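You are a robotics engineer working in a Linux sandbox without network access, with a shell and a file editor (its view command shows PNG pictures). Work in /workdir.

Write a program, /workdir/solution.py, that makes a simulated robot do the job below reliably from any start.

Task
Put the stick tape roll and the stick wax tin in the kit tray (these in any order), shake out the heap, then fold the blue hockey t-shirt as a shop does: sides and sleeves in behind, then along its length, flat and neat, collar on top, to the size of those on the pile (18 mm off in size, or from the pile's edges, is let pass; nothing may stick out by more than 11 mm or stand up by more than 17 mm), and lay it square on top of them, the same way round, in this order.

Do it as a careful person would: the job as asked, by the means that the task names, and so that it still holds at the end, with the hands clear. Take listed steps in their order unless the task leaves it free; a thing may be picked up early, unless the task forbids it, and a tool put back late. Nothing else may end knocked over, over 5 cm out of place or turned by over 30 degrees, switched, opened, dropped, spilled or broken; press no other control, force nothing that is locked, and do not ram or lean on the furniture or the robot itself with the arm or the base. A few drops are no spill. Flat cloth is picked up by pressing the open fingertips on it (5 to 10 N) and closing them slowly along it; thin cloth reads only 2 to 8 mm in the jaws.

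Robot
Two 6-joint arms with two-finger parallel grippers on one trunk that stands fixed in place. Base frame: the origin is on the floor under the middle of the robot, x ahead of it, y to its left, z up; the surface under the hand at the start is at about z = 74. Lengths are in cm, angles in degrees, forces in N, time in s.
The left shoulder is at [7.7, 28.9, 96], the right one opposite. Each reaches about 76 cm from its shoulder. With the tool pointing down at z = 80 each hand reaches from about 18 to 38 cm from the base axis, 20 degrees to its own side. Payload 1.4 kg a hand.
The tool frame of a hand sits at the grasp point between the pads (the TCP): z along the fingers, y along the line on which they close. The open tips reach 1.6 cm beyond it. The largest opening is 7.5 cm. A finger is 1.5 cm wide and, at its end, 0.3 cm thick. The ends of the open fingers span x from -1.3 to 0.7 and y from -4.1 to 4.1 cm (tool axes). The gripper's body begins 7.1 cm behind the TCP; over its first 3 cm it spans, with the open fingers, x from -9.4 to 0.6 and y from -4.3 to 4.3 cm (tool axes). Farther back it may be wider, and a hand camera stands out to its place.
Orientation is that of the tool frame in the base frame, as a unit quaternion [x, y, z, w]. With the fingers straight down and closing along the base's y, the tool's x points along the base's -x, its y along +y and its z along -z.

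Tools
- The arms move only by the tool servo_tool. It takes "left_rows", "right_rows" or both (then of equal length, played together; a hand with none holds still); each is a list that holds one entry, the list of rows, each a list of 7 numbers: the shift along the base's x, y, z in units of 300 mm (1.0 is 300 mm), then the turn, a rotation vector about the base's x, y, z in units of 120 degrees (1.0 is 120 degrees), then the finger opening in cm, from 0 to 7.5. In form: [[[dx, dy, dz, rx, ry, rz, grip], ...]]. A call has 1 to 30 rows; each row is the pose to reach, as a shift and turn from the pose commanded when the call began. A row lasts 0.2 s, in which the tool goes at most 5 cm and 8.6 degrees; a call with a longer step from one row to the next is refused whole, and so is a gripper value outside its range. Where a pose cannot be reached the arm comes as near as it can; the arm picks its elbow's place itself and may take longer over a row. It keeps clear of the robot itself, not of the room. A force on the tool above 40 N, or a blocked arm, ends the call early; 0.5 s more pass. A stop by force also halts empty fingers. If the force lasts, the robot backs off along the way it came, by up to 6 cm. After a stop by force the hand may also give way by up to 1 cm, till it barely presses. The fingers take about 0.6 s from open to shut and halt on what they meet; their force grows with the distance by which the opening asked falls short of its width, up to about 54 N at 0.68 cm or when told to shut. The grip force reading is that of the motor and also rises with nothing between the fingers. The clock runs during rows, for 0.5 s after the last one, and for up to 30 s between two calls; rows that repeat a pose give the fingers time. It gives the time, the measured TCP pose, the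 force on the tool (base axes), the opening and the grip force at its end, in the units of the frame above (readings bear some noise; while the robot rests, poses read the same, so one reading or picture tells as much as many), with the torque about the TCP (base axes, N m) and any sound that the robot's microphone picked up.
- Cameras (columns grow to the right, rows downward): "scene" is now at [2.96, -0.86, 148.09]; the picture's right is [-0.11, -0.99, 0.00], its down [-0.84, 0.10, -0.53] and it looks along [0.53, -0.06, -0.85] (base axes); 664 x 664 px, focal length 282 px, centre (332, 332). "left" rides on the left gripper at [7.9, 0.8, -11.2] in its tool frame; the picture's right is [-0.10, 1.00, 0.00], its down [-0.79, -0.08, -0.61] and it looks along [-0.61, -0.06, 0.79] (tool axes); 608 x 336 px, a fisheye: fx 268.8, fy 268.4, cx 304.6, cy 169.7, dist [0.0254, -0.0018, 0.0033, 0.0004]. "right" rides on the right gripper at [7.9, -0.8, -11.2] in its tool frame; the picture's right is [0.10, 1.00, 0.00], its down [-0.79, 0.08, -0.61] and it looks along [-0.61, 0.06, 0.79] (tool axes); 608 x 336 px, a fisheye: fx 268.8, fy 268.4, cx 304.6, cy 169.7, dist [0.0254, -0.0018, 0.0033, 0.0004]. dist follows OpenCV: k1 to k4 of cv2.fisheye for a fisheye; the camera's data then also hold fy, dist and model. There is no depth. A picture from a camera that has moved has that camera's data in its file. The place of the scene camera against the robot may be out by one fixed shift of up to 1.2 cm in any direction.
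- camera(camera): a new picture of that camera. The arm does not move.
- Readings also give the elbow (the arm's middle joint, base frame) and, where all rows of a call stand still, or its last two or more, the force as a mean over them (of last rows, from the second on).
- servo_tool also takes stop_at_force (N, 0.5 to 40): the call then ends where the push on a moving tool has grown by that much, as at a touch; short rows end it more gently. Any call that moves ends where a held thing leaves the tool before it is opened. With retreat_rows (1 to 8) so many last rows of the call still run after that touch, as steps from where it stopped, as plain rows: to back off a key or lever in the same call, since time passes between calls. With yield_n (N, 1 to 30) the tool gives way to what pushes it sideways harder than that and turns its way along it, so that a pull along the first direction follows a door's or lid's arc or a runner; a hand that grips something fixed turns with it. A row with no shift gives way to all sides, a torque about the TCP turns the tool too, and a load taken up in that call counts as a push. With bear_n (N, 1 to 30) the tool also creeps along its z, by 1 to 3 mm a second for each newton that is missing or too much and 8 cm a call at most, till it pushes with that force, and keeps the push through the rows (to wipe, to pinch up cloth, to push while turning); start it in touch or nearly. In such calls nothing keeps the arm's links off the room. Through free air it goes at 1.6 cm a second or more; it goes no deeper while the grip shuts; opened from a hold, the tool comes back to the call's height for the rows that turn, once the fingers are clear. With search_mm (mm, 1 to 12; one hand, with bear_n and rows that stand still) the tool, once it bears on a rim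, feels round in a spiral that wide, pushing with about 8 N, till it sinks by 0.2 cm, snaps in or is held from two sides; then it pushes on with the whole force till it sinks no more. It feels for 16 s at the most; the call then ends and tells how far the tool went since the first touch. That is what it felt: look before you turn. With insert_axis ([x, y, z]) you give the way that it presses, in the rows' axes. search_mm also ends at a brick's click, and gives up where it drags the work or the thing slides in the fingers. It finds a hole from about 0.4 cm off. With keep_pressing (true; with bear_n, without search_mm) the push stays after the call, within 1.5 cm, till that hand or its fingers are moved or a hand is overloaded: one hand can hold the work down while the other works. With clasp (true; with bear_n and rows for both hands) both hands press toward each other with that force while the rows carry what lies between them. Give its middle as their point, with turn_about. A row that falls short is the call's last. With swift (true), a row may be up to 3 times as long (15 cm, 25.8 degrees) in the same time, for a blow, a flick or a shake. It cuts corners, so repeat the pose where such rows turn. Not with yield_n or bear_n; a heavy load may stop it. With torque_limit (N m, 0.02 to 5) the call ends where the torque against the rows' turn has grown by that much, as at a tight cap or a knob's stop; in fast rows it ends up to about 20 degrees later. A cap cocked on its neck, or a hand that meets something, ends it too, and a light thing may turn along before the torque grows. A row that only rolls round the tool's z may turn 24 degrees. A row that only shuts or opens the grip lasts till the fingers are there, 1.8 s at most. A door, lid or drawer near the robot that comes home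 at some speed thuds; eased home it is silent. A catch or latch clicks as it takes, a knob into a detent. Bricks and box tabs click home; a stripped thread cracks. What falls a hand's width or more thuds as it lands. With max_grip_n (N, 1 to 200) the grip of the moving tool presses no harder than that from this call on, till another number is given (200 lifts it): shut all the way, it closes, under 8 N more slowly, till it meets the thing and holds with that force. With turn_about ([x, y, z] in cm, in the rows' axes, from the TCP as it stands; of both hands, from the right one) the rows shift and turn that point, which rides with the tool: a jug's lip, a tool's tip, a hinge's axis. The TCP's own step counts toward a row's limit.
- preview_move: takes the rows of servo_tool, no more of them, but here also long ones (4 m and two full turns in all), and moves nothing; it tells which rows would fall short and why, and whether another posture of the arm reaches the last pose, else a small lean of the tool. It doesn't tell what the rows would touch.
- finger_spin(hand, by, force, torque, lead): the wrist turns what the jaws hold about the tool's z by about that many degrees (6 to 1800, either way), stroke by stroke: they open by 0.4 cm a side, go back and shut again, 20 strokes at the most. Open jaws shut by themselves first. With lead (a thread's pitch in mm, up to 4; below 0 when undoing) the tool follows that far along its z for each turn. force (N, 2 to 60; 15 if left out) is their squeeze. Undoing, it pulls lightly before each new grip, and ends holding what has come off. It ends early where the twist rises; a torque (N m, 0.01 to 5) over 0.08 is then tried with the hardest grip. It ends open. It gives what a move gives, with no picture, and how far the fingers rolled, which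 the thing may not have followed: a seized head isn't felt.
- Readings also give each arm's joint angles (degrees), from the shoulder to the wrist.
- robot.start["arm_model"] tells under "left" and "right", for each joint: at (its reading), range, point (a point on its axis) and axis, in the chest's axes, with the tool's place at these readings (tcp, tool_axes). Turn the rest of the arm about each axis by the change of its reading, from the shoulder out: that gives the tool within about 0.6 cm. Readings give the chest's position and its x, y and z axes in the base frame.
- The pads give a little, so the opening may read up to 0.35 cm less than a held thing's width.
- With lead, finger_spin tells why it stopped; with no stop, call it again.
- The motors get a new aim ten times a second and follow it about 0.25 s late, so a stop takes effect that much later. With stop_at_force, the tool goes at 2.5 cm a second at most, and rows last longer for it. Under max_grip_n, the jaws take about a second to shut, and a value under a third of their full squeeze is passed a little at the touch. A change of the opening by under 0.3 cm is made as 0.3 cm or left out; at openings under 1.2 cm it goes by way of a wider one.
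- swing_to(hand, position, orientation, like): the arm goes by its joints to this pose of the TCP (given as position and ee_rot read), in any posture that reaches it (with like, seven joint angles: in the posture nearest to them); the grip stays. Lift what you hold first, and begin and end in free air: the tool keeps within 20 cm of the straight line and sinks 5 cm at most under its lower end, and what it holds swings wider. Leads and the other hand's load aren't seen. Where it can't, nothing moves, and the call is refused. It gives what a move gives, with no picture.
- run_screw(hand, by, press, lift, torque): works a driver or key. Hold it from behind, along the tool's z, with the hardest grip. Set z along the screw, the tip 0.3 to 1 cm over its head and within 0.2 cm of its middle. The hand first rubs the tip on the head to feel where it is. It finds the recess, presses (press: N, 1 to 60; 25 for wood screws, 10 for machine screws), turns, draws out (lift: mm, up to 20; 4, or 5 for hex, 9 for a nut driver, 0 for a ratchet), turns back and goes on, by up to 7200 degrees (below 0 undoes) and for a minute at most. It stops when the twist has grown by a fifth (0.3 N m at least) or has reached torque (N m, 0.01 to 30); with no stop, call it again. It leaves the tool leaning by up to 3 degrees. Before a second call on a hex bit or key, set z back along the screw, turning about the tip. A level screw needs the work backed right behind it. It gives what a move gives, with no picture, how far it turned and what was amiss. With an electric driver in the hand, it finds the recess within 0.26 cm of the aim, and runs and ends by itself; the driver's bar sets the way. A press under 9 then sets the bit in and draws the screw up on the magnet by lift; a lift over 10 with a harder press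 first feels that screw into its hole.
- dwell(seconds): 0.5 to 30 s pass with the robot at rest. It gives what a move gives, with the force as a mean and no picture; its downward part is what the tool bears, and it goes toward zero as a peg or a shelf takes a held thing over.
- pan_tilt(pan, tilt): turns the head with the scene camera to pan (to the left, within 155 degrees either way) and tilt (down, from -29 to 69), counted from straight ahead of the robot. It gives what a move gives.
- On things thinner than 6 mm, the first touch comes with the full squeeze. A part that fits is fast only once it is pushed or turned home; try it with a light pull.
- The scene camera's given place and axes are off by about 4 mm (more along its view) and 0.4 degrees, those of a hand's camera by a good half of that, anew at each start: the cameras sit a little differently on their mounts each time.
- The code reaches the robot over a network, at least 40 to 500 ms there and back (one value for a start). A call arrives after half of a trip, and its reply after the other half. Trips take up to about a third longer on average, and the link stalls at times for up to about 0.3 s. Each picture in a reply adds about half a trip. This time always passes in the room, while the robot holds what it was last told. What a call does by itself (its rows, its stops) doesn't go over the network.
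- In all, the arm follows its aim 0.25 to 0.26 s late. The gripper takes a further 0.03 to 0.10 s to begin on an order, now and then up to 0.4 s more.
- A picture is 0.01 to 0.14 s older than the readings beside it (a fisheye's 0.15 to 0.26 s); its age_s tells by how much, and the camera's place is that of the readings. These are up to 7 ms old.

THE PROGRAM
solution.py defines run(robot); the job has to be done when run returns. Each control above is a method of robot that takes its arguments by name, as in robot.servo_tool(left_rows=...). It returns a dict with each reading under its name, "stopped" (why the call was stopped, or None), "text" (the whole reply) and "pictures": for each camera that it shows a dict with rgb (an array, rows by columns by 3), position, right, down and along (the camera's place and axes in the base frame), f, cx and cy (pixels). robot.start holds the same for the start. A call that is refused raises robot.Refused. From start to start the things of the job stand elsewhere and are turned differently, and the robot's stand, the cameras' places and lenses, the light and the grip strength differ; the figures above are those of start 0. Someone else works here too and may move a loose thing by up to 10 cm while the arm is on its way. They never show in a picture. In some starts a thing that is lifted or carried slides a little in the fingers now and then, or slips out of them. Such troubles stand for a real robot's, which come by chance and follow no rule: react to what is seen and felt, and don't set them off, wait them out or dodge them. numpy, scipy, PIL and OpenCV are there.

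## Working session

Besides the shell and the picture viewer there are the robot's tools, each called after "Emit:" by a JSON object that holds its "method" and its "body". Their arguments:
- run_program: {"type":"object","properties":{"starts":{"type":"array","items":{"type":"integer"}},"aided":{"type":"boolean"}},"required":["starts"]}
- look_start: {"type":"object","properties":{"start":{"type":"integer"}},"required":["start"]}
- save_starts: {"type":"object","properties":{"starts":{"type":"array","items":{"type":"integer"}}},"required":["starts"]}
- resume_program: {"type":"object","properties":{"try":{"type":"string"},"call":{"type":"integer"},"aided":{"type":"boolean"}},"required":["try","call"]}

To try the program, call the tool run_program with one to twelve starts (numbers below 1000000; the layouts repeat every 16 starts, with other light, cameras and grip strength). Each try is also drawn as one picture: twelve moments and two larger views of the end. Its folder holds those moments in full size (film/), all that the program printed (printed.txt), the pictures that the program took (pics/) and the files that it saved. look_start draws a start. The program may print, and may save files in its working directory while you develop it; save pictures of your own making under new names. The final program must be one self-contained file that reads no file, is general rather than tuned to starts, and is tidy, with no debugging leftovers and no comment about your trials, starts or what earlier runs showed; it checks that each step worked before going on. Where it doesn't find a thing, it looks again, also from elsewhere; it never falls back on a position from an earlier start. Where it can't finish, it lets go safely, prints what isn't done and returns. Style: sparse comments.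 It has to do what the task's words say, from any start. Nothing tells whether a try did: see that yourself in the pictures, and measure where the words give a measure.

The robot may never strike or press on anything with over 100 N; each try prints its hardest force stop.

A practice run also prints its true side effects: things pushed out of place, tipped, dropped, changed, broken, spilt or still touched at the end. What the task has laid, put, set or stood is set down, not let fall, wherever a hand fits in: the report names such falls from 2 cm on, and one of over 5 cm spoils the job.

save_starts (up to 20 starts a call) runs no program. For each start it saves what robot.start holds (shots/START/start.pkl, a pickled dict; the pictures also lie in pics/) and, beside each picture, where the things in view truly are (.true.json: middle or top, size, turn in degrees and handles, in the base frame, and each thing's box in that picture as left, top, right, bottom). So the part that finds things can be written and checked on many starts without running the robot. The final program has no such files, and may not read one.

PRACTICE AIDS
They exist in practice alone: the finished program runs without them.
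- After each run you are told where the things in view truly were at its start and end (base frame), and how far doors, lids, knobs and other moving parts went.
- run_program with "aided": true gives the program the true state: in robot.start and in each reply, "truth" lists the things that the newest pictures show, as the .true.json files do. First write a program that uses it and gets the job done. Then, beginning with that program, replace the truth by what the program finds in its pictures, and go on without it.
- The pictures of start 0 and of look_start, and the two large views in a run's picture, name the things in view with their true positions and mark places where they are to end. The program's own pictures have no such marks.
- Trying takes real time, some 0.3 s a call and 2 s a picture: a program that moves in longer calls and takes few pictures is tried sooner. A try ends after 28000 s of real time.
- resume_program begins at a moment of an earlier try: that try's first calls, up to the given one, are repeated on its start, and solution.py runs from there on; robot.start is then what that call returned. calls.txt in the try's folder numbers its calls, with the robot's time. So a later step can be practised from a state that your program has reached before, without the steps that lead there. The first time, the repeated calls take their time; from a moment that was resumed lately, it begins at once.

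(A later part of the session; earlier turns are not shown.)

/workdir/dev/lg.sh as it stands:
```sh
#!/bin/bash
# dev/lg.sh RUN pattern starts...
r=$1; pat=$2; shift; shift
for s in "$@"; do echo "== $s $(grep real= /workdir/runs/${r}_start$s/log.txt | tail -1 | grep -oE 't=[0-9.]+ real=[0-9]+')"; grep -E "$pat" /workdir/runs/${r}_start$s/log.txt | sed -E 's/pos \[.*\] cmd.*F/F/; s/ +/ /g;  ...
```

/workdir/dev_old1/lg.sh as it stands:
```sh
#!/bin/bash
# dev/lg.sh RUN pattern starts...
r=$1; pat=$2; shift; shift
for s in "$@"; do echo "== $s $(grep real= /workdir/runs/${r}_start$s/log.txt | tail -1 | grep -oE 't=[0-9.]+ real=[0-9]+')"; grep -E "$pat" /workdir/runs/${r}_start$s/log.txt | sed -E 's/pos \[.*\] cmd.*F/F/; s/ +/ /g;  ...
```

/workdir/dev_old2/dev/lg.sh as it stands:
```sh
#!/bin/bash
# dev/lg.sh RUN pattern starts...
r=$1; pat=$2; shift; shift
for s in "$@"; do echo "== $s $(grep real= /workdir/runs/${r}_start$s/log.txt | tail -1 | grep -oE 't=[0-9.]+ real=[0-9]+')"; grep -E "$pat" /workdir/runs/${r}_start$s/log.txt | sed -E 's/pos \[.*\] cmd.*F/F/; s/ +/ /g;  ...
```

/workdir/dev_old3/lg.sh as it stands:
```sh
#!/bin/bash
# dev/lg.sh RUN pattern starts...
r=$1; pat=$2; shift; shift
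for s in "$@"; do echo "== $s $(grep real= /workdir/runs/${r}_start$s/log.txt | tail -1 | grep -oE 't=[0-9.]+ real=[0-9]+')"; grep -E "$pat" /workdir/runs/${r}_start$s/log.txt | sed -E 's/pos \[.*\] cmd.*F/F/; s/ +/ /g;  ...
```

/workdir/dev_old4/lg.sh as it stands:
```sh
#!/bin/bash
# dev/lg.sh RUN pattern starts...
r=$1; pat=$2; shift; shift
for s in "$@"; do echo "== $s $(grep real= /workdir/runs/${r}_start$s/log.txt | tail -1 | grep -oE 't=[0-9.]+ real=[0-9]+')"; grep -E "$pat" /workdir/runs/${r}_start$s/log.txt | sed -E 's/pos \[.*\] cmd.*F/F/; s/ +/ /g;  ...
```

```bash
cd /workdir; cat dev/fold.py
```

```text
# ---------------------------------------------------------------- where to fold

HALF = np.array([9.3, 9.3])
HELD = np.array([(1.8, 15.2), (37.4, 23.9)])
LENGTH = 48.6
LEFT_AT_HEM, RIGHT_AT_HEM = ('left', 'right'), ('right', 'left')


def strain(hand, points, height=0.0, facing=None):
    """How awkward it is for the fingertips to be at the points."""
    points = np.reshape(points, (-1, 2))
    if facing is not None:
        height -= 0.13 * beyond(abs(wrap(facing - radial(hand, points[0]), 180)), 15)
    far = stretch_to(hand, points)
    over = beyond(far, 58 + height)
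    return float((over + 0.5 * over ** 2 + 4 * beyond(22 + 0.4 * np.clip(far - 44, 0, 16), points[:, 0])).sum())


def crowding(boxes, points, room):
    short = [beyond(room, distance_to_box(box, size, points).min()) for box, size in zip(boxes, (TRAY, PILE)) if box]
    return float(sum(3 * s + 1.5 * s ** 2 for s in short))


def hem_hold(A, G, s):
    """The point of the side seam nearest to the hem that lies on the table."""
    return G(1.8 + beyond(A.edge + 0.8, G(1.8, s * 16.1)[0]), s * 16.1)


def cuff_holds(G, s):
    """Points along the cuff, from the sleeve's tip back."""
    back = np.arange(9.0)
    return G(37.8 - 0.88 * back, s * (25.2 - 0.45 * back))


def side_cost(A, boxes, G, s, hands):
    """For taking up the side s of the t-shirt at G, with one hand at the hem corner and one at the cuff."""
    at_cuff, cuff = min(((strain(hands[1], p, 2.5) + 6 * i, p) for i, p in enumerate(cuff_holds(G, s)[::2])), key=lambda o: o[0])
    hem, camera = hem_hold(A, G, s), cuff - 12 * dirv(radial(hands[1], cuff))
    return (strain(hands[0], hem, np.interp(hem[0], (23, 30, 50), (-8, -5, 0))) + at_cuff
            + 3 * beyond(G.local(hem)[0], 2.3) ** 1.5 + crowding(boxes, np.array([hem, cuff]), 5)
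            + crowding(boxes, camera, 4) * (stretch_to(hands[1], cuff) > 57))


def turned_in_cost(G, s, hands):
    return sum(strain(h, G(a, s * (2 * half - b - 1.0)), 5) for h, (a, b), half in zip(hands, HELD, HALF))


def shoulder_pull(A, G):
    """How far the strip at G has to slide toward its hem for both hands to reach its shoulders, and at what cost."""
    def cost(pull):
        return (sum(strain(h, G(46.4 - pull, s * 9.5), -1, G.yaw - s * 32) for h, s in SIDE.items())
                + beyond(A.edge - 13, G(-pull, 0)[0]) ** 1.5 + 0.15 * pull + 2 * (pull > 0))

    pull = min(range(0, 31, 2), key=cost)
    return pull, cost(pull)


def rolling_place(A, G):
    """How far along its length the strip at G has to move for the last fold, and at what cost."""
    def cost(ahead):
        hands = sum(strain(h, G(ahead + 44, s * 8.3), 12 + 6 * math.sin(math.radians(G.yaw))) + strain(h, G(ahead + 5, s * 8.3), 2)
                    for h, s in SIDE.items())
        return hands + 0.6 * (beyond(A.edge + 0.5, G(ahead, np.array([-10, 10]))[:, 0]) ** 1.5).sum() + 0.03 * ahead

    ahead = min(range(-10, 30, 2), key=cost)
    return ahead, cost(ahead)


def plan_second_side(A, F, boxes):
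    """Cost and place for turning in the right side, once it is held, and for the fold after that."""
    def cost(G, drawn_by):
        rim = np.concatenate([G(np.arange(0, 52, 3.0), b) for b in (-10.4, 10.4)])
        return (turned_in_cost(G, -1, LEFT_AT_HEM) + shoulder_pull(A, G)[1] + rolling_place(A, G)[1] + crowding(boxes, rim, 2.5)
                + 0.5 * drawn_by + 5 * (drawn_by > 0))

    return min(((cost(G, d), G) for d in (0, 5, 10) for G in [Frame(F(0, -d), F.yaw)]), key=lambda o: o[0])


def plan_first_side(A, F, tray):
    """Cost, place and hands for drawing the open t-shirt by its left side to where all the folds are within reach."""
    boxes = (tray, A.pile)

    def cost(q, hands):
        G = Frame(q, q[2])
        rim = np.concatenate([G(np.arange(0, 52, 3.0), b) for b in (-10.4, 10.4)])
        moved = norm(G.o - F.o) + 0.4 * abs(G.yaw - F.yaw)
        return (strain(hands[1], G(37.4, 21.4), 15) + turned_in_cost(G, 1, hands) + side_cost(A, boxes, G, -1, LEFT_AT_HEM)
                + plan_second_side(A, G, boxes)[0] + crowding(boxes, rim, 2.5)
                + 0.1 * moved + 0.25 * abs(G.yaw - F.yaw) + 12 * (moved > 0) + 2 * beyond(G.o[0], F.o[0] + 0.2 * (G.o - F.o)[1]))

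    options = []
    for hands in (LEFT_AT_HEM, RIGHT_AT_HEM):
        start = min(((F.o[0], y, yaw) for y in range(-10, 9, 6) for yaw in (-10, 2)), key=lambda q: cost(q, hands))
        for q in (climb(lambda q: -cost(q, hands), start, (2, 3, 4), 3)[0], (*F.o, F.yaw)):
            options.append((cost(q, hands) + side_cost(A, boxes, F, 1, hands), Frame(q, q[2]), hands))
    return min(options, key=lambda o: o[0])


# ---------------------------------------------------------------- folding

def first_in_reach(A, hand, points, yaw, slack):
    return next((p for p in points if all(stance(A, hand, p + [d, 0], yaw, slack)[1] is not None for d in (-0.5, 0.5))), points[-1])


def take_side(A, F, mask, s, hands):
    """Returns the points of the t-shirt that the hands hold, as (a, distance from the middle line)."""
    H, S = fit_part(mask, F, (4, s * 18)), fit_part(mask, F, (34, s * 24))
    H = F if F(0, s * 18)[0] < A.edge else H
    log('  parts', H(0, s * 18) - F(0, s * 18), H.yaw - F.yaw, S(33, s * 24) - F(33, s * 24), S.yaw - F.yaw)  # DEV
    seam = hem_hold(A, H, s) + np.arange(9)[:, None] * H.u
    corner = first_in_reach(A, hands[0], seam, F.yaw + s * 25, 50)
    at_hem = pinch(A, hands[0], corner, F.yaw + s * 25, 0.2 * F.u - 0.8 * s * F.v, mask, slack=50)
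    make_way(A, hands[0], -s * F.v)
    cuff = first_in_reach(A, hands[1], cuff_holds(S, s), S.yaw + s * 10, 40)
    at_cuff = pinch(A, hands[1], cuff, S.yaw + s * 10, -0.4 * S.u - 0.5 * s * S.v, mask)
    return np.array([H.local(at_hem), S.local(at_cuff)]) * [1, s]


def draw_side(A, G, s, hands, held, heights):
    """Draws the t-shirt to G by the held side."""
    ends = {h: G(a, s * (b - 0.22 * z), z) + xyz(A.offset[h], 0) for h, (a, b), z in zip(hands, held, heights)}
    carry(A, {h: ([xyz(0.8 * A.tip(h) + 0.2 * end, end[2]), end], tool(G.yaw)) for h, end in ends.items()}, 2.0)
    facts(A, 'drawn', True)  # DEV


def turn_in(A, G, s, hands, held, aims):
    """Folds the held side over, the hands' cameras telling how wide the flap is."""
    paths = {}
    for h, (a, b), aim, short in zip(hands, held, aims, (3.4, 2.7)):
        first, crest = A.tip(h), 1.7 + 0.58 * (b - 9.8)
        end = G(a + 0.4, s * (2 * aim - b + short), 2.6 + A.floor[h]) + xyz(A.offset[h], 0)
        arch = [xyz(first + (end - first) * t, max(TABLE + A.floor[h] + crest * k, first[2] * (t < 0.6)))
                for t, k in ((0.1, 0.5), (0.28, 0.9), (0.5, 1), (0.78, 0.72))]
        paths[h] = ([*arch, end], facing_within(h, end, G.yaw - s * 22))
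    carry(A, paths, 3.0)
    for look in range(2):
        shifts = {}
        for h, (a, b), aim in zip(hands, held, aims):
            view, tip, z = A.close_up(h), A.felt_tip(h)[:2], 0.6 + A.floor[h]
            flap = middling(cloth_ends(view, tip + np.arange(-5, 4.1)[:, None] * G.u, s * G.v, z, b - 3))
            wide = 0.75 * (look == 0) if flap is None else b - 1.5 - flap - aim
            if h == hands[0]:
                hem = middling(cloth_ends(view, tip - s * np.arange(2.5, 6)[:, None] * G.v, -G.u, z - 0.3, a + 6))
                along = 0.0 if hem is None else np.clip(a + 0.4 - hem, -3, 3)
            log('  flap', h, 'held', a, b, 'aim', aim, 'flap', flap, 'wide', wide, 'hem', hem, 'tip', A.felt_tip(h), 'floor', A.floor[h], 'pitch', pitch_of(A.cmd[h][1]))  # DEV
            shifts[h] = xyz(along * G.u - s * G.v * np.clip(1.8 * wide, -1.2, 6), 0) + to_height(A, h, 2.0)
        if look and max(map(norm, shifts.values())) < 1.0:
            break
        nudge(A, shifts)
    facts(A, 'held', True)  # DEV
    let_go(A, {h: -2.5 * s * G.v for h in SIDE})
    return G


def fold_first_side(A, view, mask, F):
    cost, G, hands = plan_first_side(A, F, A.tray)
    log('place', G.o, G.yaw, hands, cost, 'without the tray', plan_first_side(A, F, None)[0])  # DEV
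    if in_the_way(A.tray) and cost > plan_first_side(A, F, None)[0] + 8 and clear_tray(A):
        return F
    too_far = stretch_to(hands[1], cuff_holds(F, 1)[0]) > 66 and norm(G.o - F.o) > 5
    if too_far and clear_tray(A):
        return F
    held = take_side(A, F, mask, 1, hands)
    if too_far:
        G = Frame((max(A.edge, 24), -6), 0)
        draw_side(A, G, 1, hands, held, (2.0, 2.5))
        let_go(A, {h: 2.5 * G.v for h in SIDE})
        return G
    if norm(G.o - F.o) > 0:
        draw_side(A, G, 1, hands, held, (4.0, 11.5))
    return turn_in(A, G, 1, hands, held, HALF - 0.3)


def fold_line(view, F):
    """How far the cloth goes to the left at the hem and at the sleeves."""
    return [middling(cloth_ends(view, F(a, 0 * a), F.v, 0.8, 32)) for a in (np.arange(1.5, 12), np.arange(28.0, 44))]


def fold_second_side(A, view, mask, F):
    """Makes up for what the first fold is too wide or too narrow."""
    aims = HALF - [0.3, 0] + np.clip(HALF - fold_line(view, F), -2.4, 2.4)
    log('   first', cloth_ends(view, F(np.arange(1.5, 48, 3), np.zeros(16)), F.v, 0.8, 22), aims)  # DEV
    G, held = plan_second_side(A, F, (A.tray, A.pile))[1], take_side(A, F, mask, -1, LEFT_AT_HEM)
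    log('place 2', G.o, F.o)  # DEV
    if norm(G.o - F.o) > 0:
        draw_side(A, G, -1, LEFT_AT_HEM, held, (3.0, 5.0))
    return turn_in(A, G, -1, LEFT_AT_HEM, held, aims)


def fold_strip(A, view, mask, F):
    """Slides the strip within reach if it has to, or else folds it along its length."""
    pull = shoulder_pull(A, F)[0]
    log('pull', pull, rolling_place(A, F))  # DEV
    if pull:
        a = next((a for a in range(6 + pull // 3, 44) if F(a - pull, 0)[0] > max(A.edge + 2.5, 24)), 44)
        slide(A, F(a, 0), F(a - pull, 0))
        return F
    side_view(A, F(34, 0), [90, 80, 70, 60], 18, 1.5, 'strip')  # DEV
    points = GRID[mask]
    for h, s in SIDE.items():
        out = dirv(F.yaw + s * 58)
        corner = points[np.argsort(points @ out)[-6:]].mean(0)
        pinch(A, h, corner - 1.6 * out, F.yaw - s * 32, -0.6 * out, mask, 3.0, 0.9, slack=20)
    return roll_over(A, F)


def roll_over(A, F):
    """Draws the strip into place and rolls its upper half over the lower, low enough to keep the sleeves in."""
    a, b = np.array([F.local(A.felt_tip(h) - xyz(A.offset[h], 0)) for h in SIDE]).T
    span, yaws = abs(b[0] - b[1]) / 2 - 0.2, {h: yaw_of(A.cmd[h][1]) for h in SIDE}

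    def over(G, way, face=85):
        return {h: ([G(a, s * span, z + A.floor[h]) + xyz(A.offset[h], 0) for a, z in way],
                    facing_within(h, G(way[-1][0], s * span), yaws[h] + wrap(G.yaw - s * face - yaws[h], 180))) for h, s in SIDE.items()}

    draw = max(rolling_place(A, Frame(F(0, b.mean()), F.yaw))[0], 1)
    H = Frame(F(draw, b.mean()), F.yaw)
    carry(A, over(H, [(a.mean() - draw + 1, 3), (44, 8)], 32), 2.5)
    lower = A.scene().plan('blue', TABLE + 0.6) & drawn(H(np.array([4, 22, 22, 4]), np.array([-18, -18, 18, 18])))
    facts(A, 'ahead'); log('HEM', 'draw', draw, H.o, H.yaw, 'span', span, area(lower))  # DEV
    if area(lower) > 300:
        seen = oblong(GRID[lower], F.yaw)[0]
        log('HEM', seen.o, seen.yaw)  # DEV
        if abs(seen.yaw - F.yaw) < 14 and abs(H.local(seen.o)[1]) < 6:
            H = Frame(seen(-4, 0), seen.yaw)
    carry(A, over(H, [(35, 7.5), (24, 7.5)]), 3.5)
    carry(A, over(H, [(16, 8), (11, 7.5)]), 3.5)
    for look in range(2):
        to_hem, to_side = {}, {}
        for h, s in SIDE.items():
            view, tip, z = A.close_up(h), A.felt_tip(h)[:2], 0.6 + A.floor[h]
            hem = middling(cloth_ends(view, tip - s * np.arange(0.0, 4)[:, None] * H.v, -H.u, z, 17))
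            to_hem[h] = H.local(tip - A.offset[h])[0] if hem is None else hem
            to_side[s] = middling(cloth_ends(view, tip - (to_hem[h] - np.arange(0.7, 3, 0.5))[:, None] * H.u, s * H.v, z, 6))
            log('  sights', h, hem, to_side[s], H.local(tip - A.offset[h]))  # DEV
        sideways = 0.0 if None in to_side.values() else np.clip((to_side[1] - to_side[-1]) / 2, -2.5, 2.5)
        if look: break  # DEV
        ends = {h: A.tip(h) + xyz(H.u * (7.0 - to_hem[h]) + H.v * sideways, 0) for h in SIDE}
        carry(A, {h: ([end, end + to_height(A, h, OPT.get('low', 2.5))], A.cmd[h][1]) for h, end in ends.items()}, 1.5)
    facts(A, 'down', True)  # DEV
    let_go(A, {h: -6.0 * H.u - 1.5 * s * H.v for h, s in SIDE.items()})
    return Frame(H(24, 0), H.yaw + 180)


def smooth_collar(A, view, mask, F):
    """Strokes the collar's end forward where it has curled back over the print."""
    start, end = F(8, 0), F(24, 0)
    options = {h: stance(A, h, [start, F(21, 0)], F.yaw, 30) for h in SIDE}
    hand = min(options, key=lambda h: options[h][0])
    touch(A, hand, start, options[hand][1], 7.0, force=3)
    A.move(hand, A.cmd[hand][0] + 4.5 * UP, n=3)
    low, stroke = A.tip(hand) + to_height(A, hand, 2.0), xyz(end - start, 0)
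    A.glide({hand: ([low, low + stroke, low + stroke + 5 * UP], A.cmd[hand][1])}, 2.0)
    return F
```

```bash
cd /workdir; W=170 dev/lg.sh 023 'Error|TROUBLE|MISS|FIT|flap|OBLONG|PACKET|TOW|TRIM|END|DONE|File|collar|PTS pressed' 4 12 15; ls runs/023_start1/tags
```

```text
== 4 t=392.1 real=3584
FIT 0 [ 25.8 -17.1] -2.0 0.28
OBLONG [ 26. -17.1] -1.95 47.03 print 2.12 
FIT 1 [ 26. -16.7] -2.5 0.26 [17.50, 24.20]
FIT 0 [ 25.8 -17.1] -2.0 0.29
 flap right held 2.67 15.38 aim 9.0 flap 3.5 wide 1.38 hem 3.25 tip [23.8 5.1 76.1] floor 0.06 pitch -12.0
 flap left held 38.25 24.54 aim 9.0 flap 15.2 wide -1.16 hem 3.25 tip [57.4 -2.8 76.8] floor 0.32 pitch 32.99
 flap right held 2.67 15.38 aim 9.0 flap 3.85 wide 1.03 hem 2.6 tip [23.5 2.9 76. ] floor 0.06 pitch -12.0
 flap left held 38.25 24.54 aim 9.0 flap 14.65 wide -0.61 hem 2.6 tip [57.1 -1.9 75.8] floor 0.32 pitch 32.99
OBLONG [26. -3.4] -0.15 41.26 print 0.19 
FIT 1 [20.1 0.4] 5.25 0.32 [6.50, 9.00]
 flap left held 2.84 14.09 aim 11.4 flap 3.1 wide -1.91 hem 1.95 tip [ 24.7 -12.8 76.5] floor 0.3 pitch -11.58
 flap right held 38.27 24.09 aim 9.6 flap 11.85 wide 1.14 hem 1.95 tip [57.9 4. 76.1] floor 0.37 pitch 41.2
 flap left held 2.84 14.09 aim 11.4 flap 2.2 wide -1.01 hem 2.15 tip [ 26. -13.8 76.2] floor 0.3 pitch -14.89
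 flap right held 38.27 24.09 aim 9.6 flap 12.7 wide 0.29 hem 2.15 tip [59.2 6.6 76.5] floor 0.37 pitch 42.62
OBLONG [26. -0.4] 10.17 43.16 print 0.0 
OBLONG [26.8 -0.6] 12.76 32.02 print 0.0 
OBLONG [49.8 1.5] 189.45 23.59 print 60.81 
PACKET [49.9 1.5] 189.45 [23.6 19. ] print 59.5 pile [ 42.3 -61.7] 15.95 
TOW 32 guess [21.8 22.7] 52.72 seen [21.8 23.2] 52.59 cover 0.76
TOW 15 guess [13.8 7.8] 23.12 seen [14.8 7.7] 18.74 cover 0.6
TOW 7 guess [6.7 2.5] 3.59 seen [8. 2.9] 1.59 cover 0.63
TOW 0 guess [ 0.4 -0.6] -3.5 seen [-1. 0.3] -2.13 cover 0.75
TRIM [ 1.1 -0. ] seen [-1. 0.3] -2.25 cover 0.76
TRIM [ 1.1 -0.1] seen [-1.1 0.1] -0.56 cover 0.74
TRIM [0.9 0.3] seen [-1.1 -0.2] 0.56 cover 0.7
END [0.8 0. ] 1.94 0.78
 PTS pressed t=355 hR(52.9,-59.7,79.7) hL(53.6,-60.7,79.8) sL(44.1,-57.7,81.0) sR(40.7,-59.0,79.0) nk(52.8,-62.4,79.4) top 82.3
 PTS pressed t=362 hR(52.9,-59.7,79.7) hL(53.6,-60.7,79.8) sL(44.3,-57.8,80.9) sR(40.7,-58.9,79.0) nk(52.8,-62.4,79.4) top 82.2
 PTS pressed t=370 hR(52.9,-59.7,79.7) hL(53.6,-60.7,79.8) sL(44.3,-57.8,80.9) sR(40.7,-58.9,79.0) nk(52.8,-62.4,79.4) top 82.2
DONE True
== 12 t=383.4 real=3422
FIT 0 [ 25.8 -16.5] -2.25 0.2
OBLONG [ 25.8 -16.4] -2.23 47.74 print 2.12 
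FIT 1 [ 25.9 -16.5] -2.25 0.21 [18.10, 24.25]
FIT 0 [ 25.8 -16.5] -2.25 0.21
 flap right held 3.09 15.38 aim 9.0 flap 4.1 wide 0.78 hem 2.75 tip [24.8 8. 75.9] floor 0.05 pitch -7.59
 flap left held 38.21 23.88 aim 9.0 flap 12.6 wide 0.78 hem 2.75 tip [59.7 -1.9 77.6] floor 0.72 pitch 36.0
 flap right held 3.09 15.38 aim 9.0 flap 5.5 wide -0.62 hem 2.9 tip [25.4 6.4 75.9] floor 0.05 pitch -9.03
 flap left held 38.21 23.88 aim 9.0 flap 13.6 wide -0.22 hem 2.9 tip [60.6 -3.2 76.6] floor 0.72 pitch 36.94
OBLONG [25. -2.6] -5.67 43.63 print 0.12 
FIT 1 [21.7 0.2] 1.5 0.3 [10.00, 9.20]
MISS0 t=160.6 real=1178 right tip [ 61.1 -24.4 74.8] cmd [ 61.1 -24.3 74.8] F [1.7, 0.5, 7.4] w 0.0 gf 2.6 
 flap left held 2.04 15.4 aim 8.3 flap 5.6 wide -0.0 hem 2.55 tip [25.1 -5.5 76.8] floor 0.66 pitch -6.17
 flap right held 37.32 22.91 aim 9.4 flap 11.0 wide 1.01 hem 2.55 tip [58.9 2.1 76.7] floor 0.62 pitch 35.04
 flap left held 2.04 15.4 aim 8.3 flap 6.45 wide -0.85 hem 1.8 tip [24.7 -5.1 76.4] floor 0.66 pitch -7.74
 flap right held 37.32 22.91 aim 9.4 flap 11.9 wide 0.11 hem 1.8 tip [59.2 4.1 76.6] floor 0.62 pitch 36.28
OBLONG [25.1 -1.2] 4.11 45.03 print 0.12 
OBLONG [25.5 -1.8] 6.32 34.15 print 0.0 
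OBLONG [48.5 -1.1] 187.9 24.64 print 62.0 
PACKET [48.5 -1.1] 188.02 [24.5 20.5] print 60.19 pile [ 47.2 -62.4] 21.93 
TOW 32 guess [21.2 23. ] 51.4 seen [20.3 24.4] 55.9 cover 0.77
TOW 15 guess [13. 7.8] 23.48 seen [12.7 7.7] 22.11 cover 0.64
TOW 7 guess [6.8 2.5] 10.33 seen [8.4 3.5] 8.96 cover 0.64
TOW 0 guess [ 0.4 -0.7] -3.5 seen [0.5 0.1] -2.13 cover 0.75
TRIM [-0. -0.6] seen [0.2 0. ] -4.0 cover 0.79
TRIM [ 0.5 -0.6] seen [ 0.8 -0.4] 1.44 cover 0.8
TRIM [-0.9 0. ] seen [-0. -0.5] -0.44 cover 0.79
END [-0. -0.5] -0.94 0.82
 PTS pressed t=339 hR(58.0,-56.4,79.1) hL(59.9,-61.8,79.9) sL(47.3,-57.4,79.7) sR(47.0,-63.5,78.7) nk(56.6,-61.9,79.8) top 81.6
 PTS pressed t=346 hR(58.0,-56.4,79.1) hL(59.9,-61.8,79.8) sL(47.4,-57.5,79.5) sR(47.1,-63.7,78.6) nk(56.6,-62.0,79.8) top 81.5
 PTS pressed t=359 hR(58.0,-56.4,79.1) hL(59.9,-61.8,79.8) sL(47.3,-57.5,79.5) sR(47.1,-63.7,78.6) nk(56.6,-62.0,79.8) top 81.6
DONE True
== 15 t=405.4 real=3584
FIT 0 [ 18.8 -32.1] -2.0 0.27
OBLONG [ 21.4 -32.1] -1.64 44.59 print 2.06 
FIT 1 [ 18.5 -32. ] -2.0 0.28 [18.00, 24.50]
FIT 0 [ 18.8 -32.1] -2.0 0.27
 flap left held 4.27 13.51 aim 9.0 flap 2.3 wide 0.71 hem 6.1 tip [27.7 6.4 76.3] floor 0.35 pitch -0.0
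 flap right held 38.62 23.75 aim 9.0 flap 12.2 wide 1.05 hem 6.1 tip [62.2 -1.4 79. ] floor 1.14 pitch 20.25
 flap left held 4.27 13.51 aim 9.0 flap 2.6 wide 0.41 hem 5.55 tip [26.5 5.1 76.3] floor 0.35 pitch -1.71
 flap right held 38.62 23.75 aim 9.0 flap 14.2 wide -0.95 hem 5.55 tip [60.5 -3.6 76.6] floor 1.14 pitch 20.25
OBLONG [20.2 -5.1] -5.67 46.66 print 0.19 
FIT 1 [20.2 -2.1] -0.75 0.26 [9.60, 10.55]
MISS0 t=175.7 real=1123 right tip [ 57.9 -29.4 74.6] cmd [ 57.9 -29.5 74.6] F [-4.5, -0.3, 6.8] w 0.0 gf 35.9 
 flap left held 0.88 14.08 aim 8.7 flap 2.8 wide 1.08 hem 1.8 tip [23. -9.6 76.5] floor 0.35 pitch -12.16
 flap right held 37.48 23.04 aim 8.05 flap 13.2 wide 0.29 hem 1.8 tip [58.1 1.1 76.5] floor 0.46 pitch 31.94
 flap left held 0.88 14.08 aim 8.7 flap 3.9 wide -0.02 hem 0.9 tip [22.1 -7.3 76. ] floor 0.35 pitch -12.16
 flap right held 37.48 23.04 aim 8.05 flap 13.1 wide 0.39 hem 0.9 tip [58.1 1.8 76.6] floor 0.46 pitch 31.94
OBLONG [21. -1.1] 0.23 46.03 print 0.12 
OBLONG [21. -1.7] 0.58 39.46 print 0.0 
OBLONG [42.2 0.1] 181.57 23.13 print 57.38 
PACKET [42.3 0.1] 181.59 [23.2 22.5] print 55.94 pile [ 36.6 -80.7] 10.89 
TOW 32 guess [21. 25.1] 43.74 seen [19.6 28.4] 50.17 cover 0.72
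TOW 15 guess [12.5 9.2] 19.14 seen [12.4 8.4] 14.01 cover 0.7
TOW 7 guess [6.4 3.4] 3.54 seen [6.7 3.9] 0.41 cover 0.64
TOW 0 guess [ 0.5 -0.6] -3.5 seen [ 1.8 -1.5] -4.75 cover 0.72
TRIM [-0.7 -0.3] seen [ 1.6 -1.5] -6.5 cover 0.71
TRIM [-0.3 -0.5] seen [ 1.3 -2.3] -6.5 cover 0.72
END [ 3.8 -1.8] -8.88 0.66
 PTS pressed t=364 hR(51.2,-80.1,78.8) hL(46.2,-92.4,76.3) sL(43.5,-81.5,78.7) sR(38.9,-80.4,78.6) nk(51.7,-81.3,79.0) top 81.7
 PTS pressed t=372 hR(51.3,-80.2,78.8) hL(46.1,-92.4,76.2) sL(43.6,-81.6,78.7) sR(39.0,-80.6,78.6) nk(51.9,-81.6,78.9) top 81.7
 PTS pressed t=379 hR(51.3,-80.2,78.8) hL(46.1,-92.4,76.2) sL(43.6,-81.6,78.7) sR(39.0,-80.6,78.6) nk(51.9,-81.6,78.9) top 81.5
DONE True
0083_look_scene.json
0083_look_scene.png
0119_look_scene.json
0119_look_scene.png
0161_drawn_scene.json
0161_drawn_scene.png
0167_held_scene.json
0167_held_scene.png
0175_look_scene.json
0175_look_scene.png
0222_held_scene.json
0222_held_scene.png
0230_look_scene.json
0230_look_scene.png
0245_look_scene.json
0245_look_scene.png
0252_strip_right.json
0252_strip_right.png
0275_ahead_scene.json
0275_ahead_scene.png
0284_down_scene.json
0284_down_scene.png
0297_look_scene.json
0297_look_scene.png
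0305_packet_right.json
0305_packet_right.png
0313_packet_scene.json
0313_packet_scene.png
0345_tow_scene.json
0345_tow_scene.png
0347_tow_scene.json
0347_tow_scene.png
0350_tow_scene.json
0350_tow_scene.png
0352_hold_right.json
0352_hold_right.png
0352_tow_scene.json
0352_tow_scene.png
0359_end_scene.json
0359_end_scene.png
0364_pile_right.json
0364_pile_right.png
0369_pile2_right.json
0369_pile2_right.png
0380_pressed_scene.json
0380_pressed_scene.png
0388_pressed_scene.json
0388_pressed_scene.png
0399_pressed_scene.json
0399_pressed_scene.png
0405_pile3_right.json
0405_pile3_right.png
0408_end2_scene.json
0408_end2_scene.png
```

```bash
cd /workdir; cat dev/heap.py dev/main.py dev/tow.py dev/o1.py
```

```text
# ---------------------------------------------------------------- shaking out

MIDLINE = -2.0
DIAGONAL = 55.0


def shake(A, hands):
    A.play({h: [(A.cmd[h][0] - 9 * k * UP, A.cmd[h][1], 0) for k in (1, 1, 0, 0, 1, 1, 0, 0, 0, 0)] for h in hands}, swift=True)
    check_hold(A, hands)


def rising(start, top):
    return [xyz((start + top) / 2, 0.25 * start[2] + 0.75 * top[2]), top]


def draw_out(A, hand, height=14):
    """Lifts the t-shirt in one hand, shakes it, and trails it over the table toward that hand's own side."""
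    top = np.array([max(A.edge + 12, 37), -17 * SIDE[hand], TABLE + 60])
    end = top + (-1, SIDE[hand] * (50 - 0.5 * (height - 14)), height - 60)
    A.park(OTHER[hand])
    carry(A, {hand: (rising(A.tip(hand), top), tool(radial(hand, top)))}, 4.5)
    shake(A, [hand])
    carry(A, {hand: (rising(top, end), tool(radial(hand, end)))}, 4.0)


def take_corner(A, hand, mask, corner, opening=3.4, thick=0.6):
    inward = inward_at(mask, corner)
    return pinch(A, hand, corner + (1.0 + 0.4 * opening) * inward, heading(inward), inward, mask, opening, thick, slack=90)


def reaches(A, hand, mask, corner):
    p = corner + 2.4 * inward_at(mask, corner)
    return p[0] > A.edge + 1 and not crowding((A.tray, A.pile), p, 3) and stance(A, hand, p, radial(hand, p), 30)[1] is not None


def take_tail(A, hand):
    """The end that the other hand has trailed is the corner of the t-shirt farthest from its hold."""
    mask, hold = A.scene().cloth(), A.felt_tip(OTHER[hand])[:2]
    corners = sorted(corners_of(mask), key=lambda p: -norm(p - hold))
    tail = next((p for p in corners[:3] if norm(p - hold) > 15 and reaches(A, hand, mask, p)), None)
    facts(A, 'streak'); log('  tail', hand, tail, np.array(corners[:3]).ravel())  # DEV
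    if tail is None:
        raise Trouble('no corner has come out')
    take_corner(A, hand, mask, tail)


def abreast(span, way):
    """Paths for hands that stay span apart. way: (x, height)."""
    return {h: ([np.array([x, MIDLINE + s * span / 2, TABLE + z]) for x, z in way], tool(0)) for h, s in SIDE.items()}


def stretch(A, height, least, most):
    """Raises the t-shirt between the hands, draws it taut and shakes it. Returns the hands' distance."""
    least = min(least, norm(A.felt_tip('left') - A.felt_tip('right')) - 1)
    carry(A, {h: (rising(A.tip(h), p), R) for h, ((p,), R) in abreast(least, [(50, height)]).items()}, 4.0)
    A.glide(abreast(most, [(50, height)]), 1.0, stop_at_force=9)
    span = float(norm(A.felt_tip('left') - A.felt_tip('right')))
    log('TAUT', span, bool(A.last['stopped']), A.width('left'), A.width('right'))  # DEV
    carry(A, abreast(span - 4, [(50, height)]))
    shake(A, SIDE)
    facts(A, 'taut', True)  # DEV
    return span


def take_far_corners(A, mask):
    """Works from corner to corner till the hands hold two that are far apart. Returns their distance."""
    centre = GRID[mask].mean(0)
    rim = sorted([*corners_of(mask), *to_base(max(contours(mask), key=len)[::20, 0])], key=lambda p: -norm(p - centre))
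    hand, p = next(((h, p) for p in rim for h in sorted(SIDE, key=lambda h: stretch_to(h, p)) if reaches(A, h, mask, p)), (None, None))
    if hand is None:
        raise Trouble('the t-shirt is out of reach')
    take_corner(A, hand, mask, p, 4.5, 1.5)
    draw_out(A, hand)
    take_tail(A, OTHER[hand])
    set_down(A, [hand], 6)
    return walk_corners(A, OTHER[hand])


def walk_corners(A, hand):
    for enough in (51.5, 51.5, 50, 47):
        draw_out(A, hand, 22)
        take_tail(A, OTHER[hand])
        span = stretch(A, 44, 44, 62)
        if span > enough:
            return span
        A.move(hand, grip=4.0, n=3)
        hand = OTHER[hand]
    raise Trouble('the t-shirt does not hang open')


def take_apex(A, mask, hand):
    """The hand lets go of its corner and takes the one that lies farthest off."""
    def apex(mask):
        middle = (A.felt_tip('left') + A.felt_tip('right'))[1] / 2
        return max(corners_of(mask), key=lambda p: p[0] - 0.3 * abs(p[1] - middle))

    p = apex(mask)
    shift = next((d for d in range(0, 22, 2) if stretch_to(hand, p + [-0.25 * d, SIDE[hand] * d]) < 62), 22)
    log('  apex', p, hand, 'shift', shift)  # DEV
    if shift:
        nudge(A, {h: np.array([max(-0.25 * shift, 23 - A.tip(h)[0]), SIDE[hand] * shift, 0]) for h in SIDE}, 3.0)
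        mask = A.scene().cloth()
        p = apex(mask)
        facts(A, 'shifted'); log('  apex', p)  # DEV
    set_down(A, [hand])
    take_corner(A, hand, mask, p, 3.0, 0.4)


def hang_by_the_sleeves(A, span):
    """Laid down by a sleeve and the opposite hem corner, the t-shirt shows its other sleeve, and which side is up.

    Returns the hands' distance once they hold both sleeves, with the print facing away from the robot."""
    x = max(A.edge + 1.5, 27)
    for _ in range(6):
        carry(A, abreast(span - 2, [(72, 42), (70, 34), (x + 6, 8), (x, 3.5)]), 4.0)
        view = A.scene()
        mask = view.cloth()
        diagonal, printed = span > DIAGONAL, print_area(view, mask) > 8
        facts(A, 'across'); log('ACROSS', span, 'print', print_area(view, mask))  # DEV
        apex = max(corners_of(mask), key=lambda p: p[0])
        near = min(SIDE, key=lambda h: norm(A.felt_tip(h)[:2] - apex))
        hand = OTHER[near] if diagonal and printed else near
        take_apex(A, mask, hand)
        if diagonal and not printed:
            span = stretch(A, 44, 44, 62)
            if span > DIAGONAL:
                continue
            if span > 48:
                return span
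        A.move(OTHER[hand], grip=4.0, n=3)
        span = walk_corners(A, hand)
    raise Trouble('the sleeves do not come out')


def lay_by_the_sleeves(A, span):
    """Hangs the body over the table's edge, lays the shoulders out, and draws the t-shirt onto the table on its print."""
    x = max(A.edge - 3.5, 22)
    for attempt in range(OPT.get('lays', 2)):
        if attempt:
            stretch(A, 44, 44, 62)
        slack, up, back, low = OPT['ways'][attempt % len(OPT['ways'])]
        goal = max(A.edge - 1.0, 24) + 37.5
        carry(A, abreast(span - slack, [(x + 2, 44), (x, 38), (x + 1, 27), (x + 12, 19), (x + 23, up)]), 4.0)
        facts(A, 'yoke', True)  # DEV
        carry(A, abreast(span - slack, [(x + 23 - 0.6 * back, 0.45 * up), (x + 23 - back, low)]), 2.5)
        facts(A, 'yoke2', True)  # DEV
        carry(A, abreast(span - slack, [(goal, low)]), 2.5)
        view = A.scene()
        mask = view.cloth(0.4)
        F, misfit = fit_shirt(mask, 0, 0, grown(view.plan('seen'), -3) & ~overhang(A))
        COUNT['laid'] = 1; facts(A, 'laid'); log('LAID', F.o, F.yaw, 'misfit', misfit, 'print', print_area(view, mask), 'tips', A.felt_tip('left'), A.felt_tip('right'))  # DEV
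        if attempt + 1 < OPT.get('least', 0): continue  # DEV
        if misfit < OPT.get('limit', 0.8) and print_area(view, mask) < 6:
            nudge(A, {h: np.array([np.clip(goal - 37.5 - F.o[0], 0, 4), 0, 0]) + to_height(A, h, 1.5) for h in SIDE})
            let_go(A, {h: (0.7, 2.2 * s) for h, s in SIDE.items()})
            return True
    return False


def shake_out(A, view, mask, _):
    if clear_tray(A):
        return None
    if OPT.get('relay') and not COUNT.get('laid'):  # DEV
        F = fit_shirt(mask)[0]  # DEV
        for h, s in SIDE.items(): take_corner(A, h, mask, F(38.3, s * 27), 3.0, 0.4)  # DEV
        A.edge += OPT.get('more', 0)  # DEV
        if lay_by_the_sleeves(A, stretch(A, 44, 44, 62)): return None  # DEV
        raise Trouble('no lay')  # DEV
    span = take_far_corners(A, mask)
    for _ in range(2):
        if lay_by_the_sleeves(A, hang_by_the_sleeves(A, span)):
            return None
        A.move('right', grip=4.0, n=3)
        span = walk_corners(A, 'left')
    raise Trouble('the t-shirt does not lie open')


def recover(A):
    """Gets whatever the hands still hold back onto the table."""
    holding = [h for h in SIDE if holds(A, h)]
    empty = [h for h in SIDE if h not in holding]
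    if any(A.felt_tip(h)[2] > TABLE + 15 or A.felt_tip(h)[0] < A.edge for h in holding):
        empty, holding = empty + holding[1:], holding[:1]
        A.play({h: [(*A.cmd[h], 4.0)] * 2 for h in empty})
        try:
            draw_out(A, holding[0])
        except Trouble:
            pass
    set_down(A, holding)
    A.play({h: [(*A.cmd[h], 4.0)] for h in SIDE})


# ---------------------------------------------------------------- the job

def recognise(A, view, mask, near, done):
    """The step that the t-shirt is ready for, and its frame. near: its frame after the last step, if known."""
    printed = print_area(view, mask, 1.2) > 6
    seen = ~overhang(A)
    if near is not None:
        points = GRID[view.cloth(1.2 if printed else 0.9)]
        along, overhangs = near.local(points)[:, 0], points[:, 0] < A.edge + 1
        cut = overhangs.any() and not printed
        F, length, sides = oblong(points[along > along[overhangs].max() + 1] if cut else points, near.yaw)
        widths = np.diff(sides)[:-1]
        log('OBLONG', F.o, F.yaw, length, 'print', print_area(view, mask, 1.2), '\n', sides.T, np.diff(sides).T)  # DEV
        if 16.0 < widths.min() and widths.max() < OPT.get('wide', 25):
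            if printed and 20 < length < 27:
                curled = print_area(view, mask, 1.2) < 54 and smooth_collar not in done[-2:-1]
                return smooth_collar if curled else stack, F
            if not printed and (25 if cut else 45) < length < 52:
                return fold_strip, Frame(F(length - LENGTH, 0), F.yaw)
        F, misfit = fit_shirt(mask, 1, near.yaw, seen)
        log('FIT', 1, F.o, F.yaw, misfit, fold_line(view, F))  # DEV
        if not printed and misfit < 1.0 and all(b and 6 < b < 14.8 for b in fold_line(view, F)):
            return fold_second_side, F
    F, misfit = fit_shirt(mask, seen=seen)
    log('FIT', 0, F.o, F.yaw, misfit)  # DEV
    if OPT.get('relay') and not COUNT.get('laid'): return shake_out, None  # DEV
    if not printed and misfit < OPT.get('limit', 0.8) and abs(F.yaw) < 30 and plan_first_side(A, F, None)[0] < 90:
        return fold_first_side, F
    return shake_out, None


def fold_and_stack(A):
    """Looks before each step, and starts over by shaking the t-shirt out if a fold has gone wrong."""
    F, failures, done = None, 0, []
    F = OPT.get('hint')  # DEV
    for attempt in range(OPT.get('steps', 30)):
        try:
            view = look_for(A, lambda view: view if area(view.plan('blue') & on_table(A)) > 30 else None)
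            if view is None:
                return False
            mask = view.cloth(0.4)
            facts(A, 'look')  # DEV
            step, F = recognise(A, view, mask, F, done) if failures < 3 else (shake_out, None)
            mark(A, step.__name__, F)  # DEV
            if stop_here(A, step): return False  # DEV
            done.append(step)
            F, failures = step(A, view, mask, F), 0
            if F is STACKED:
                return True
        except Trouble as trouble:
            print('Trying again:', trouble)
            log('TROUBLE', trouble)  # DEV
            failures += 1
            recover(A)
    return False


def run(robot):
    A = Arms(Counted(robot))
    try:
        A.park(angle=85)
        A.robot.pan_tilt(pan=HEAD[0], tilt=HEAD[1])
        A.edge, A.end = find_table(A.scene())
        A.pile = look_for(A, find_pile)
        log('edge', A.edge, A.end, OPT)
        log('left out', stow_both(A))
        try:
            log('DONE', fold_and_stack(A))
        except TimeUp:
            log('TIME UP')
            A.robot.limit = 1e9
            recover(A)
        if A.tray_home:
            log('HOME', bring_tray(A, [A.tray_home]))
        A.park()
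    except Exception:
        log(traceback.format_exc())
        facts(A, 'fail', True)


# ---------------------------------------------------------------- onto the pile

STACKED = object()


def towing_path(A, start, goal, trail):
    """The hand's places and headings that take the point trailing it from start to goal, each (point, heading)."""
    t = np.linspace(0, 1, 41)
    distance = norm(goal[0] - start[0])

    def roll(q):
        headings = np.interp(t, np.linspace(0, 1, 9), [start[1], *q[1:], goal[1]])
        steps = dirv((headings[1:] + headings[:-1]) / 2) * q[0] / 40
        points = start[0] + np.r_[[[0, 0]], np.cumsum(steps, 0)]
        return points + trail * dirv(headings), headings, points

    def residuals(q):
        hand, headings, points = roll(q)
        late = 1 + 2 * np.clip(1.5 - (1 - t[1:]) * distance / 16, 0, 1)
        return np.r_[6 * (points[-1] - goal[0]), 2 * beyond(stretch_to('right', hand), 70), 0.15 * (q[0] - distance),
                     0.06 * late * np.diff(headings), beyond(min(A.edge + 8, start[0][0]), points[:, 0])]

    bearing = goal[1] + wrap(heading(goal[0] - start[0]) - goal[1])
    guess = np.interp(np.arange(1, 8), (0, 3, 5, 8), (start[1], bearing, bearing, goal[1]))
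    bounds = ([0, *(guess - 30 - 2 * distance)], [1.6 * distance + 5, *(guess + 30 + 2 * distance)])
    return roll(least_squares(residuals, [distance, *guess], bounds=bounds).x)


def stack(A, view, mask, F):
    """Tows the folded t-shirt by a corner at its fold, so that it swings round and comes to lie on the pile."""
    side_view(A, F(12, 0), [90, 80, 70, 60], 18, 1.5, 'packet')  # DEV
    A.park('right', angle=85)
    view = A.scene()
    A.pile = pile = find_pile(view) or A.pile
    mask = view.cloth(1.2)
    F, length, sides = oblong(GRID[mask], F.yaw)
    size = np.array([length, np.median(np.diff(sides))])
    facts(A, 'packet'); log('PACKET', F.o, F.yaw, size, 'print', print_area(view, mask, 2.0), 'pile', pile.o, pile.yaw, '\n', sides.T)  # DEV
    F, goal = Frame(F(length / 2, 0), F.yaw), Frame(pile(0, 0), pile.yaw + 1.6)
    inset, opening, across = OPT.get('tow', ((1.7, 3.0), 4.6, 90))
    held = np.array([-length / 2, np.median(sides[:3, 0])]) + inset
    reach, slant = norm(held), heading(held)
    trail = reach + 77 / reach

    def trailing(P, lead=0.0):
        return P(*held) - trail * dirv(P.yaw + slant - lead), P.yaw + slant - lead

    def cost(back):
        P = Frame(F(-back, 0), F.yaw)
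        hand, headings, _ = towing_path(A, trailing(P), trailing(goal, 3.5), trail)
        swept = [box_corners(Frame(p - reach * dirv(a), a - slant), size, [0]) for p, a in zip(hand[:20], headings)]
        hit = beyond(2.0, distance_to_box(A.tray, TRAY, np.concatenate(swept)).min()) if A.tray else 0
        return strain('right', P(*held), 0, P.yaw + slant) + 6 * hit + 0.2 * back + 6 * (back > 0) + crowding((A.tray, pile), P(*held), 8)

    back = min((0, *range(6, 40, 4)), key=cost)
    log('back', back, [round(cost(b)) for b in (0, *range(6, 40, 4))])  # DEV
    if back:
        slide(A, F(-2, 0), F(-2 - back, 0))
        return F
    pinch(A, 'right', F(*held), F.yaw + (across or slant), -0.3 * dirv(F.yaw + slant), mask, opening, 1.2, 0.3, slack=20)
    twist = wrap(yaw_of(A.cmd['right'][1]) - F.yaw - slant)

    def ground(points):
        drape = PILE_TOP * np.clip(1.15 - distance_to_box(pile, PILE, points) / 8, 0, 1)
        return np.maximum(drape, A.felt_tip('right')[2] - TABLE - 1.2 - 0.4 * norm(points - F(*held)))

    for stop in OPT.get('stops', (32, 15, 7, 0)):
        hand, headings, points = towing_path(A, trailing(F), trailing(goal, 3.5), trail)
        left = np.linspace(1, 0, len(points)) * norm(np.diff(points, axis=0)).sum()
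        n = max(int((left >= stop).sum()), 2)
        hand += A.tip('right')[:2] - hand[0]
        hand = base_of('right') + (hand - base_of('right')) * np.minimum(1, 71 / stretch_to('right', hand))[:, None]
        lift = np.clip(np.maximum((14 - distance_to_box(pile, PILE, hand)) / 9, (stretch_to('right', hand) - 56) / 10), 0, 1)
        z = TABLE + A.floor['right'] + 1.8 + lift * np.interp(left, (3, 14), (PILE_TOP, OPT.get('lift', 5.5)))
        way = through(np.c_[hand, z, headings / 20][:n], 3.0)
        rows = [(*tip_pose('right', p[:3], facing_within('right', p, 20 * p[3] + twist), 3), 0) for p in way]
        A.play({'right': rows})
        check_hold(A, ['right'])
        guess = Frame(points[n - 1] + (trail - reach) * dirv(headings[n - 1]), headings[n - 1] - slant)
        F = guess
        F, cover = fit_packet(A.scene(), guess, size, ground)
        if cover < 0.6 or abs(F.yaw - guess.yaw) > 35:
            F = guess
        facts(A, 'tow'); state(A, 'right', 'tow'); log('TOW', stop, 'guess', goal.local(guess.o), guess.yaw - goal.yaw, 'seen', goal.local(F.o), F.yaw - goal.yaw, 'cover', cover)  # DEV
    for _ in range(3):
        along, across = Frame(F.o, F.yaw + slant).local(goal.o)
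        share = (trail - reach) / trail
        swing = (across * share + math.radians(goal.yaw - F.yaw) * trail * 0.35) / (share ** 2 + 0.35)
        shift = Frame((0, 0), F.yaw + slant)(np.clip(along, -2.5, 3.0), 0.8 * swing)
        if norm(shift) < 0.5 or cover < 0.6:
            break
        nudge(A, {'right': xyz(shift * min(1, 4 / norm(shift)), 0)})
        F, cover = fit_packet(A.scene(), F, size, ground)
        log('TRIM', shift, 'seen', goal.local(F.o), F.yaw - goal.yaw, 'cover', cover)  # DEV
    A.close_up('right'); keep(A, 'hold')  # DEV
    let_go(A, {'right': (0, 0)}, 0.75 * opening)
    A.park(angle=85)
    F, cover = fit_packet(A.scene(), F, size, ground=lambda points: np.full(len(points), PILE_TOP))
    facts(A, 'end'); log('END', goal.local(F.o), F.yaw - goal.yaw, cover)  # DEV
    r = radial('right', pile.o); side_view(A, pile.o, [r], 19, 4.0, 'pile'); side_view(A, pile.o, [r - 70, r - 60, r - 50, r - 40], 19, 4.0, 'pile2')  # DEV
    if OPT.get('press'): press_test(A, F); side_view(A, pile.o, [r], 19, 4.0, 'pile3'); A.park(angle=85); facts(A, 'end2', True)  # DEV
    return STACKED


_ways = [(2.0, 15, 10, 2.2), (3.5, 15, 10, 3.5), (2.0, 14, 7, 1.6)]
OPT = dict(real=4200, sides=True, press=[(-6, -4), (1, 0), (-7, 5)], low=[2.5, 2.1][START % 2], relay=START % 16 in (7, 9), ways=_ways)
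if START % 16 == 7: OPT.update(lays=3, least=3, more=4.0, limit=1.0, sides=False)
if START % 16 == 9: OPT.update(lays=3, least=2, more=5.0, limit=1.0, ways=_ways[::-1], sides=False)
```

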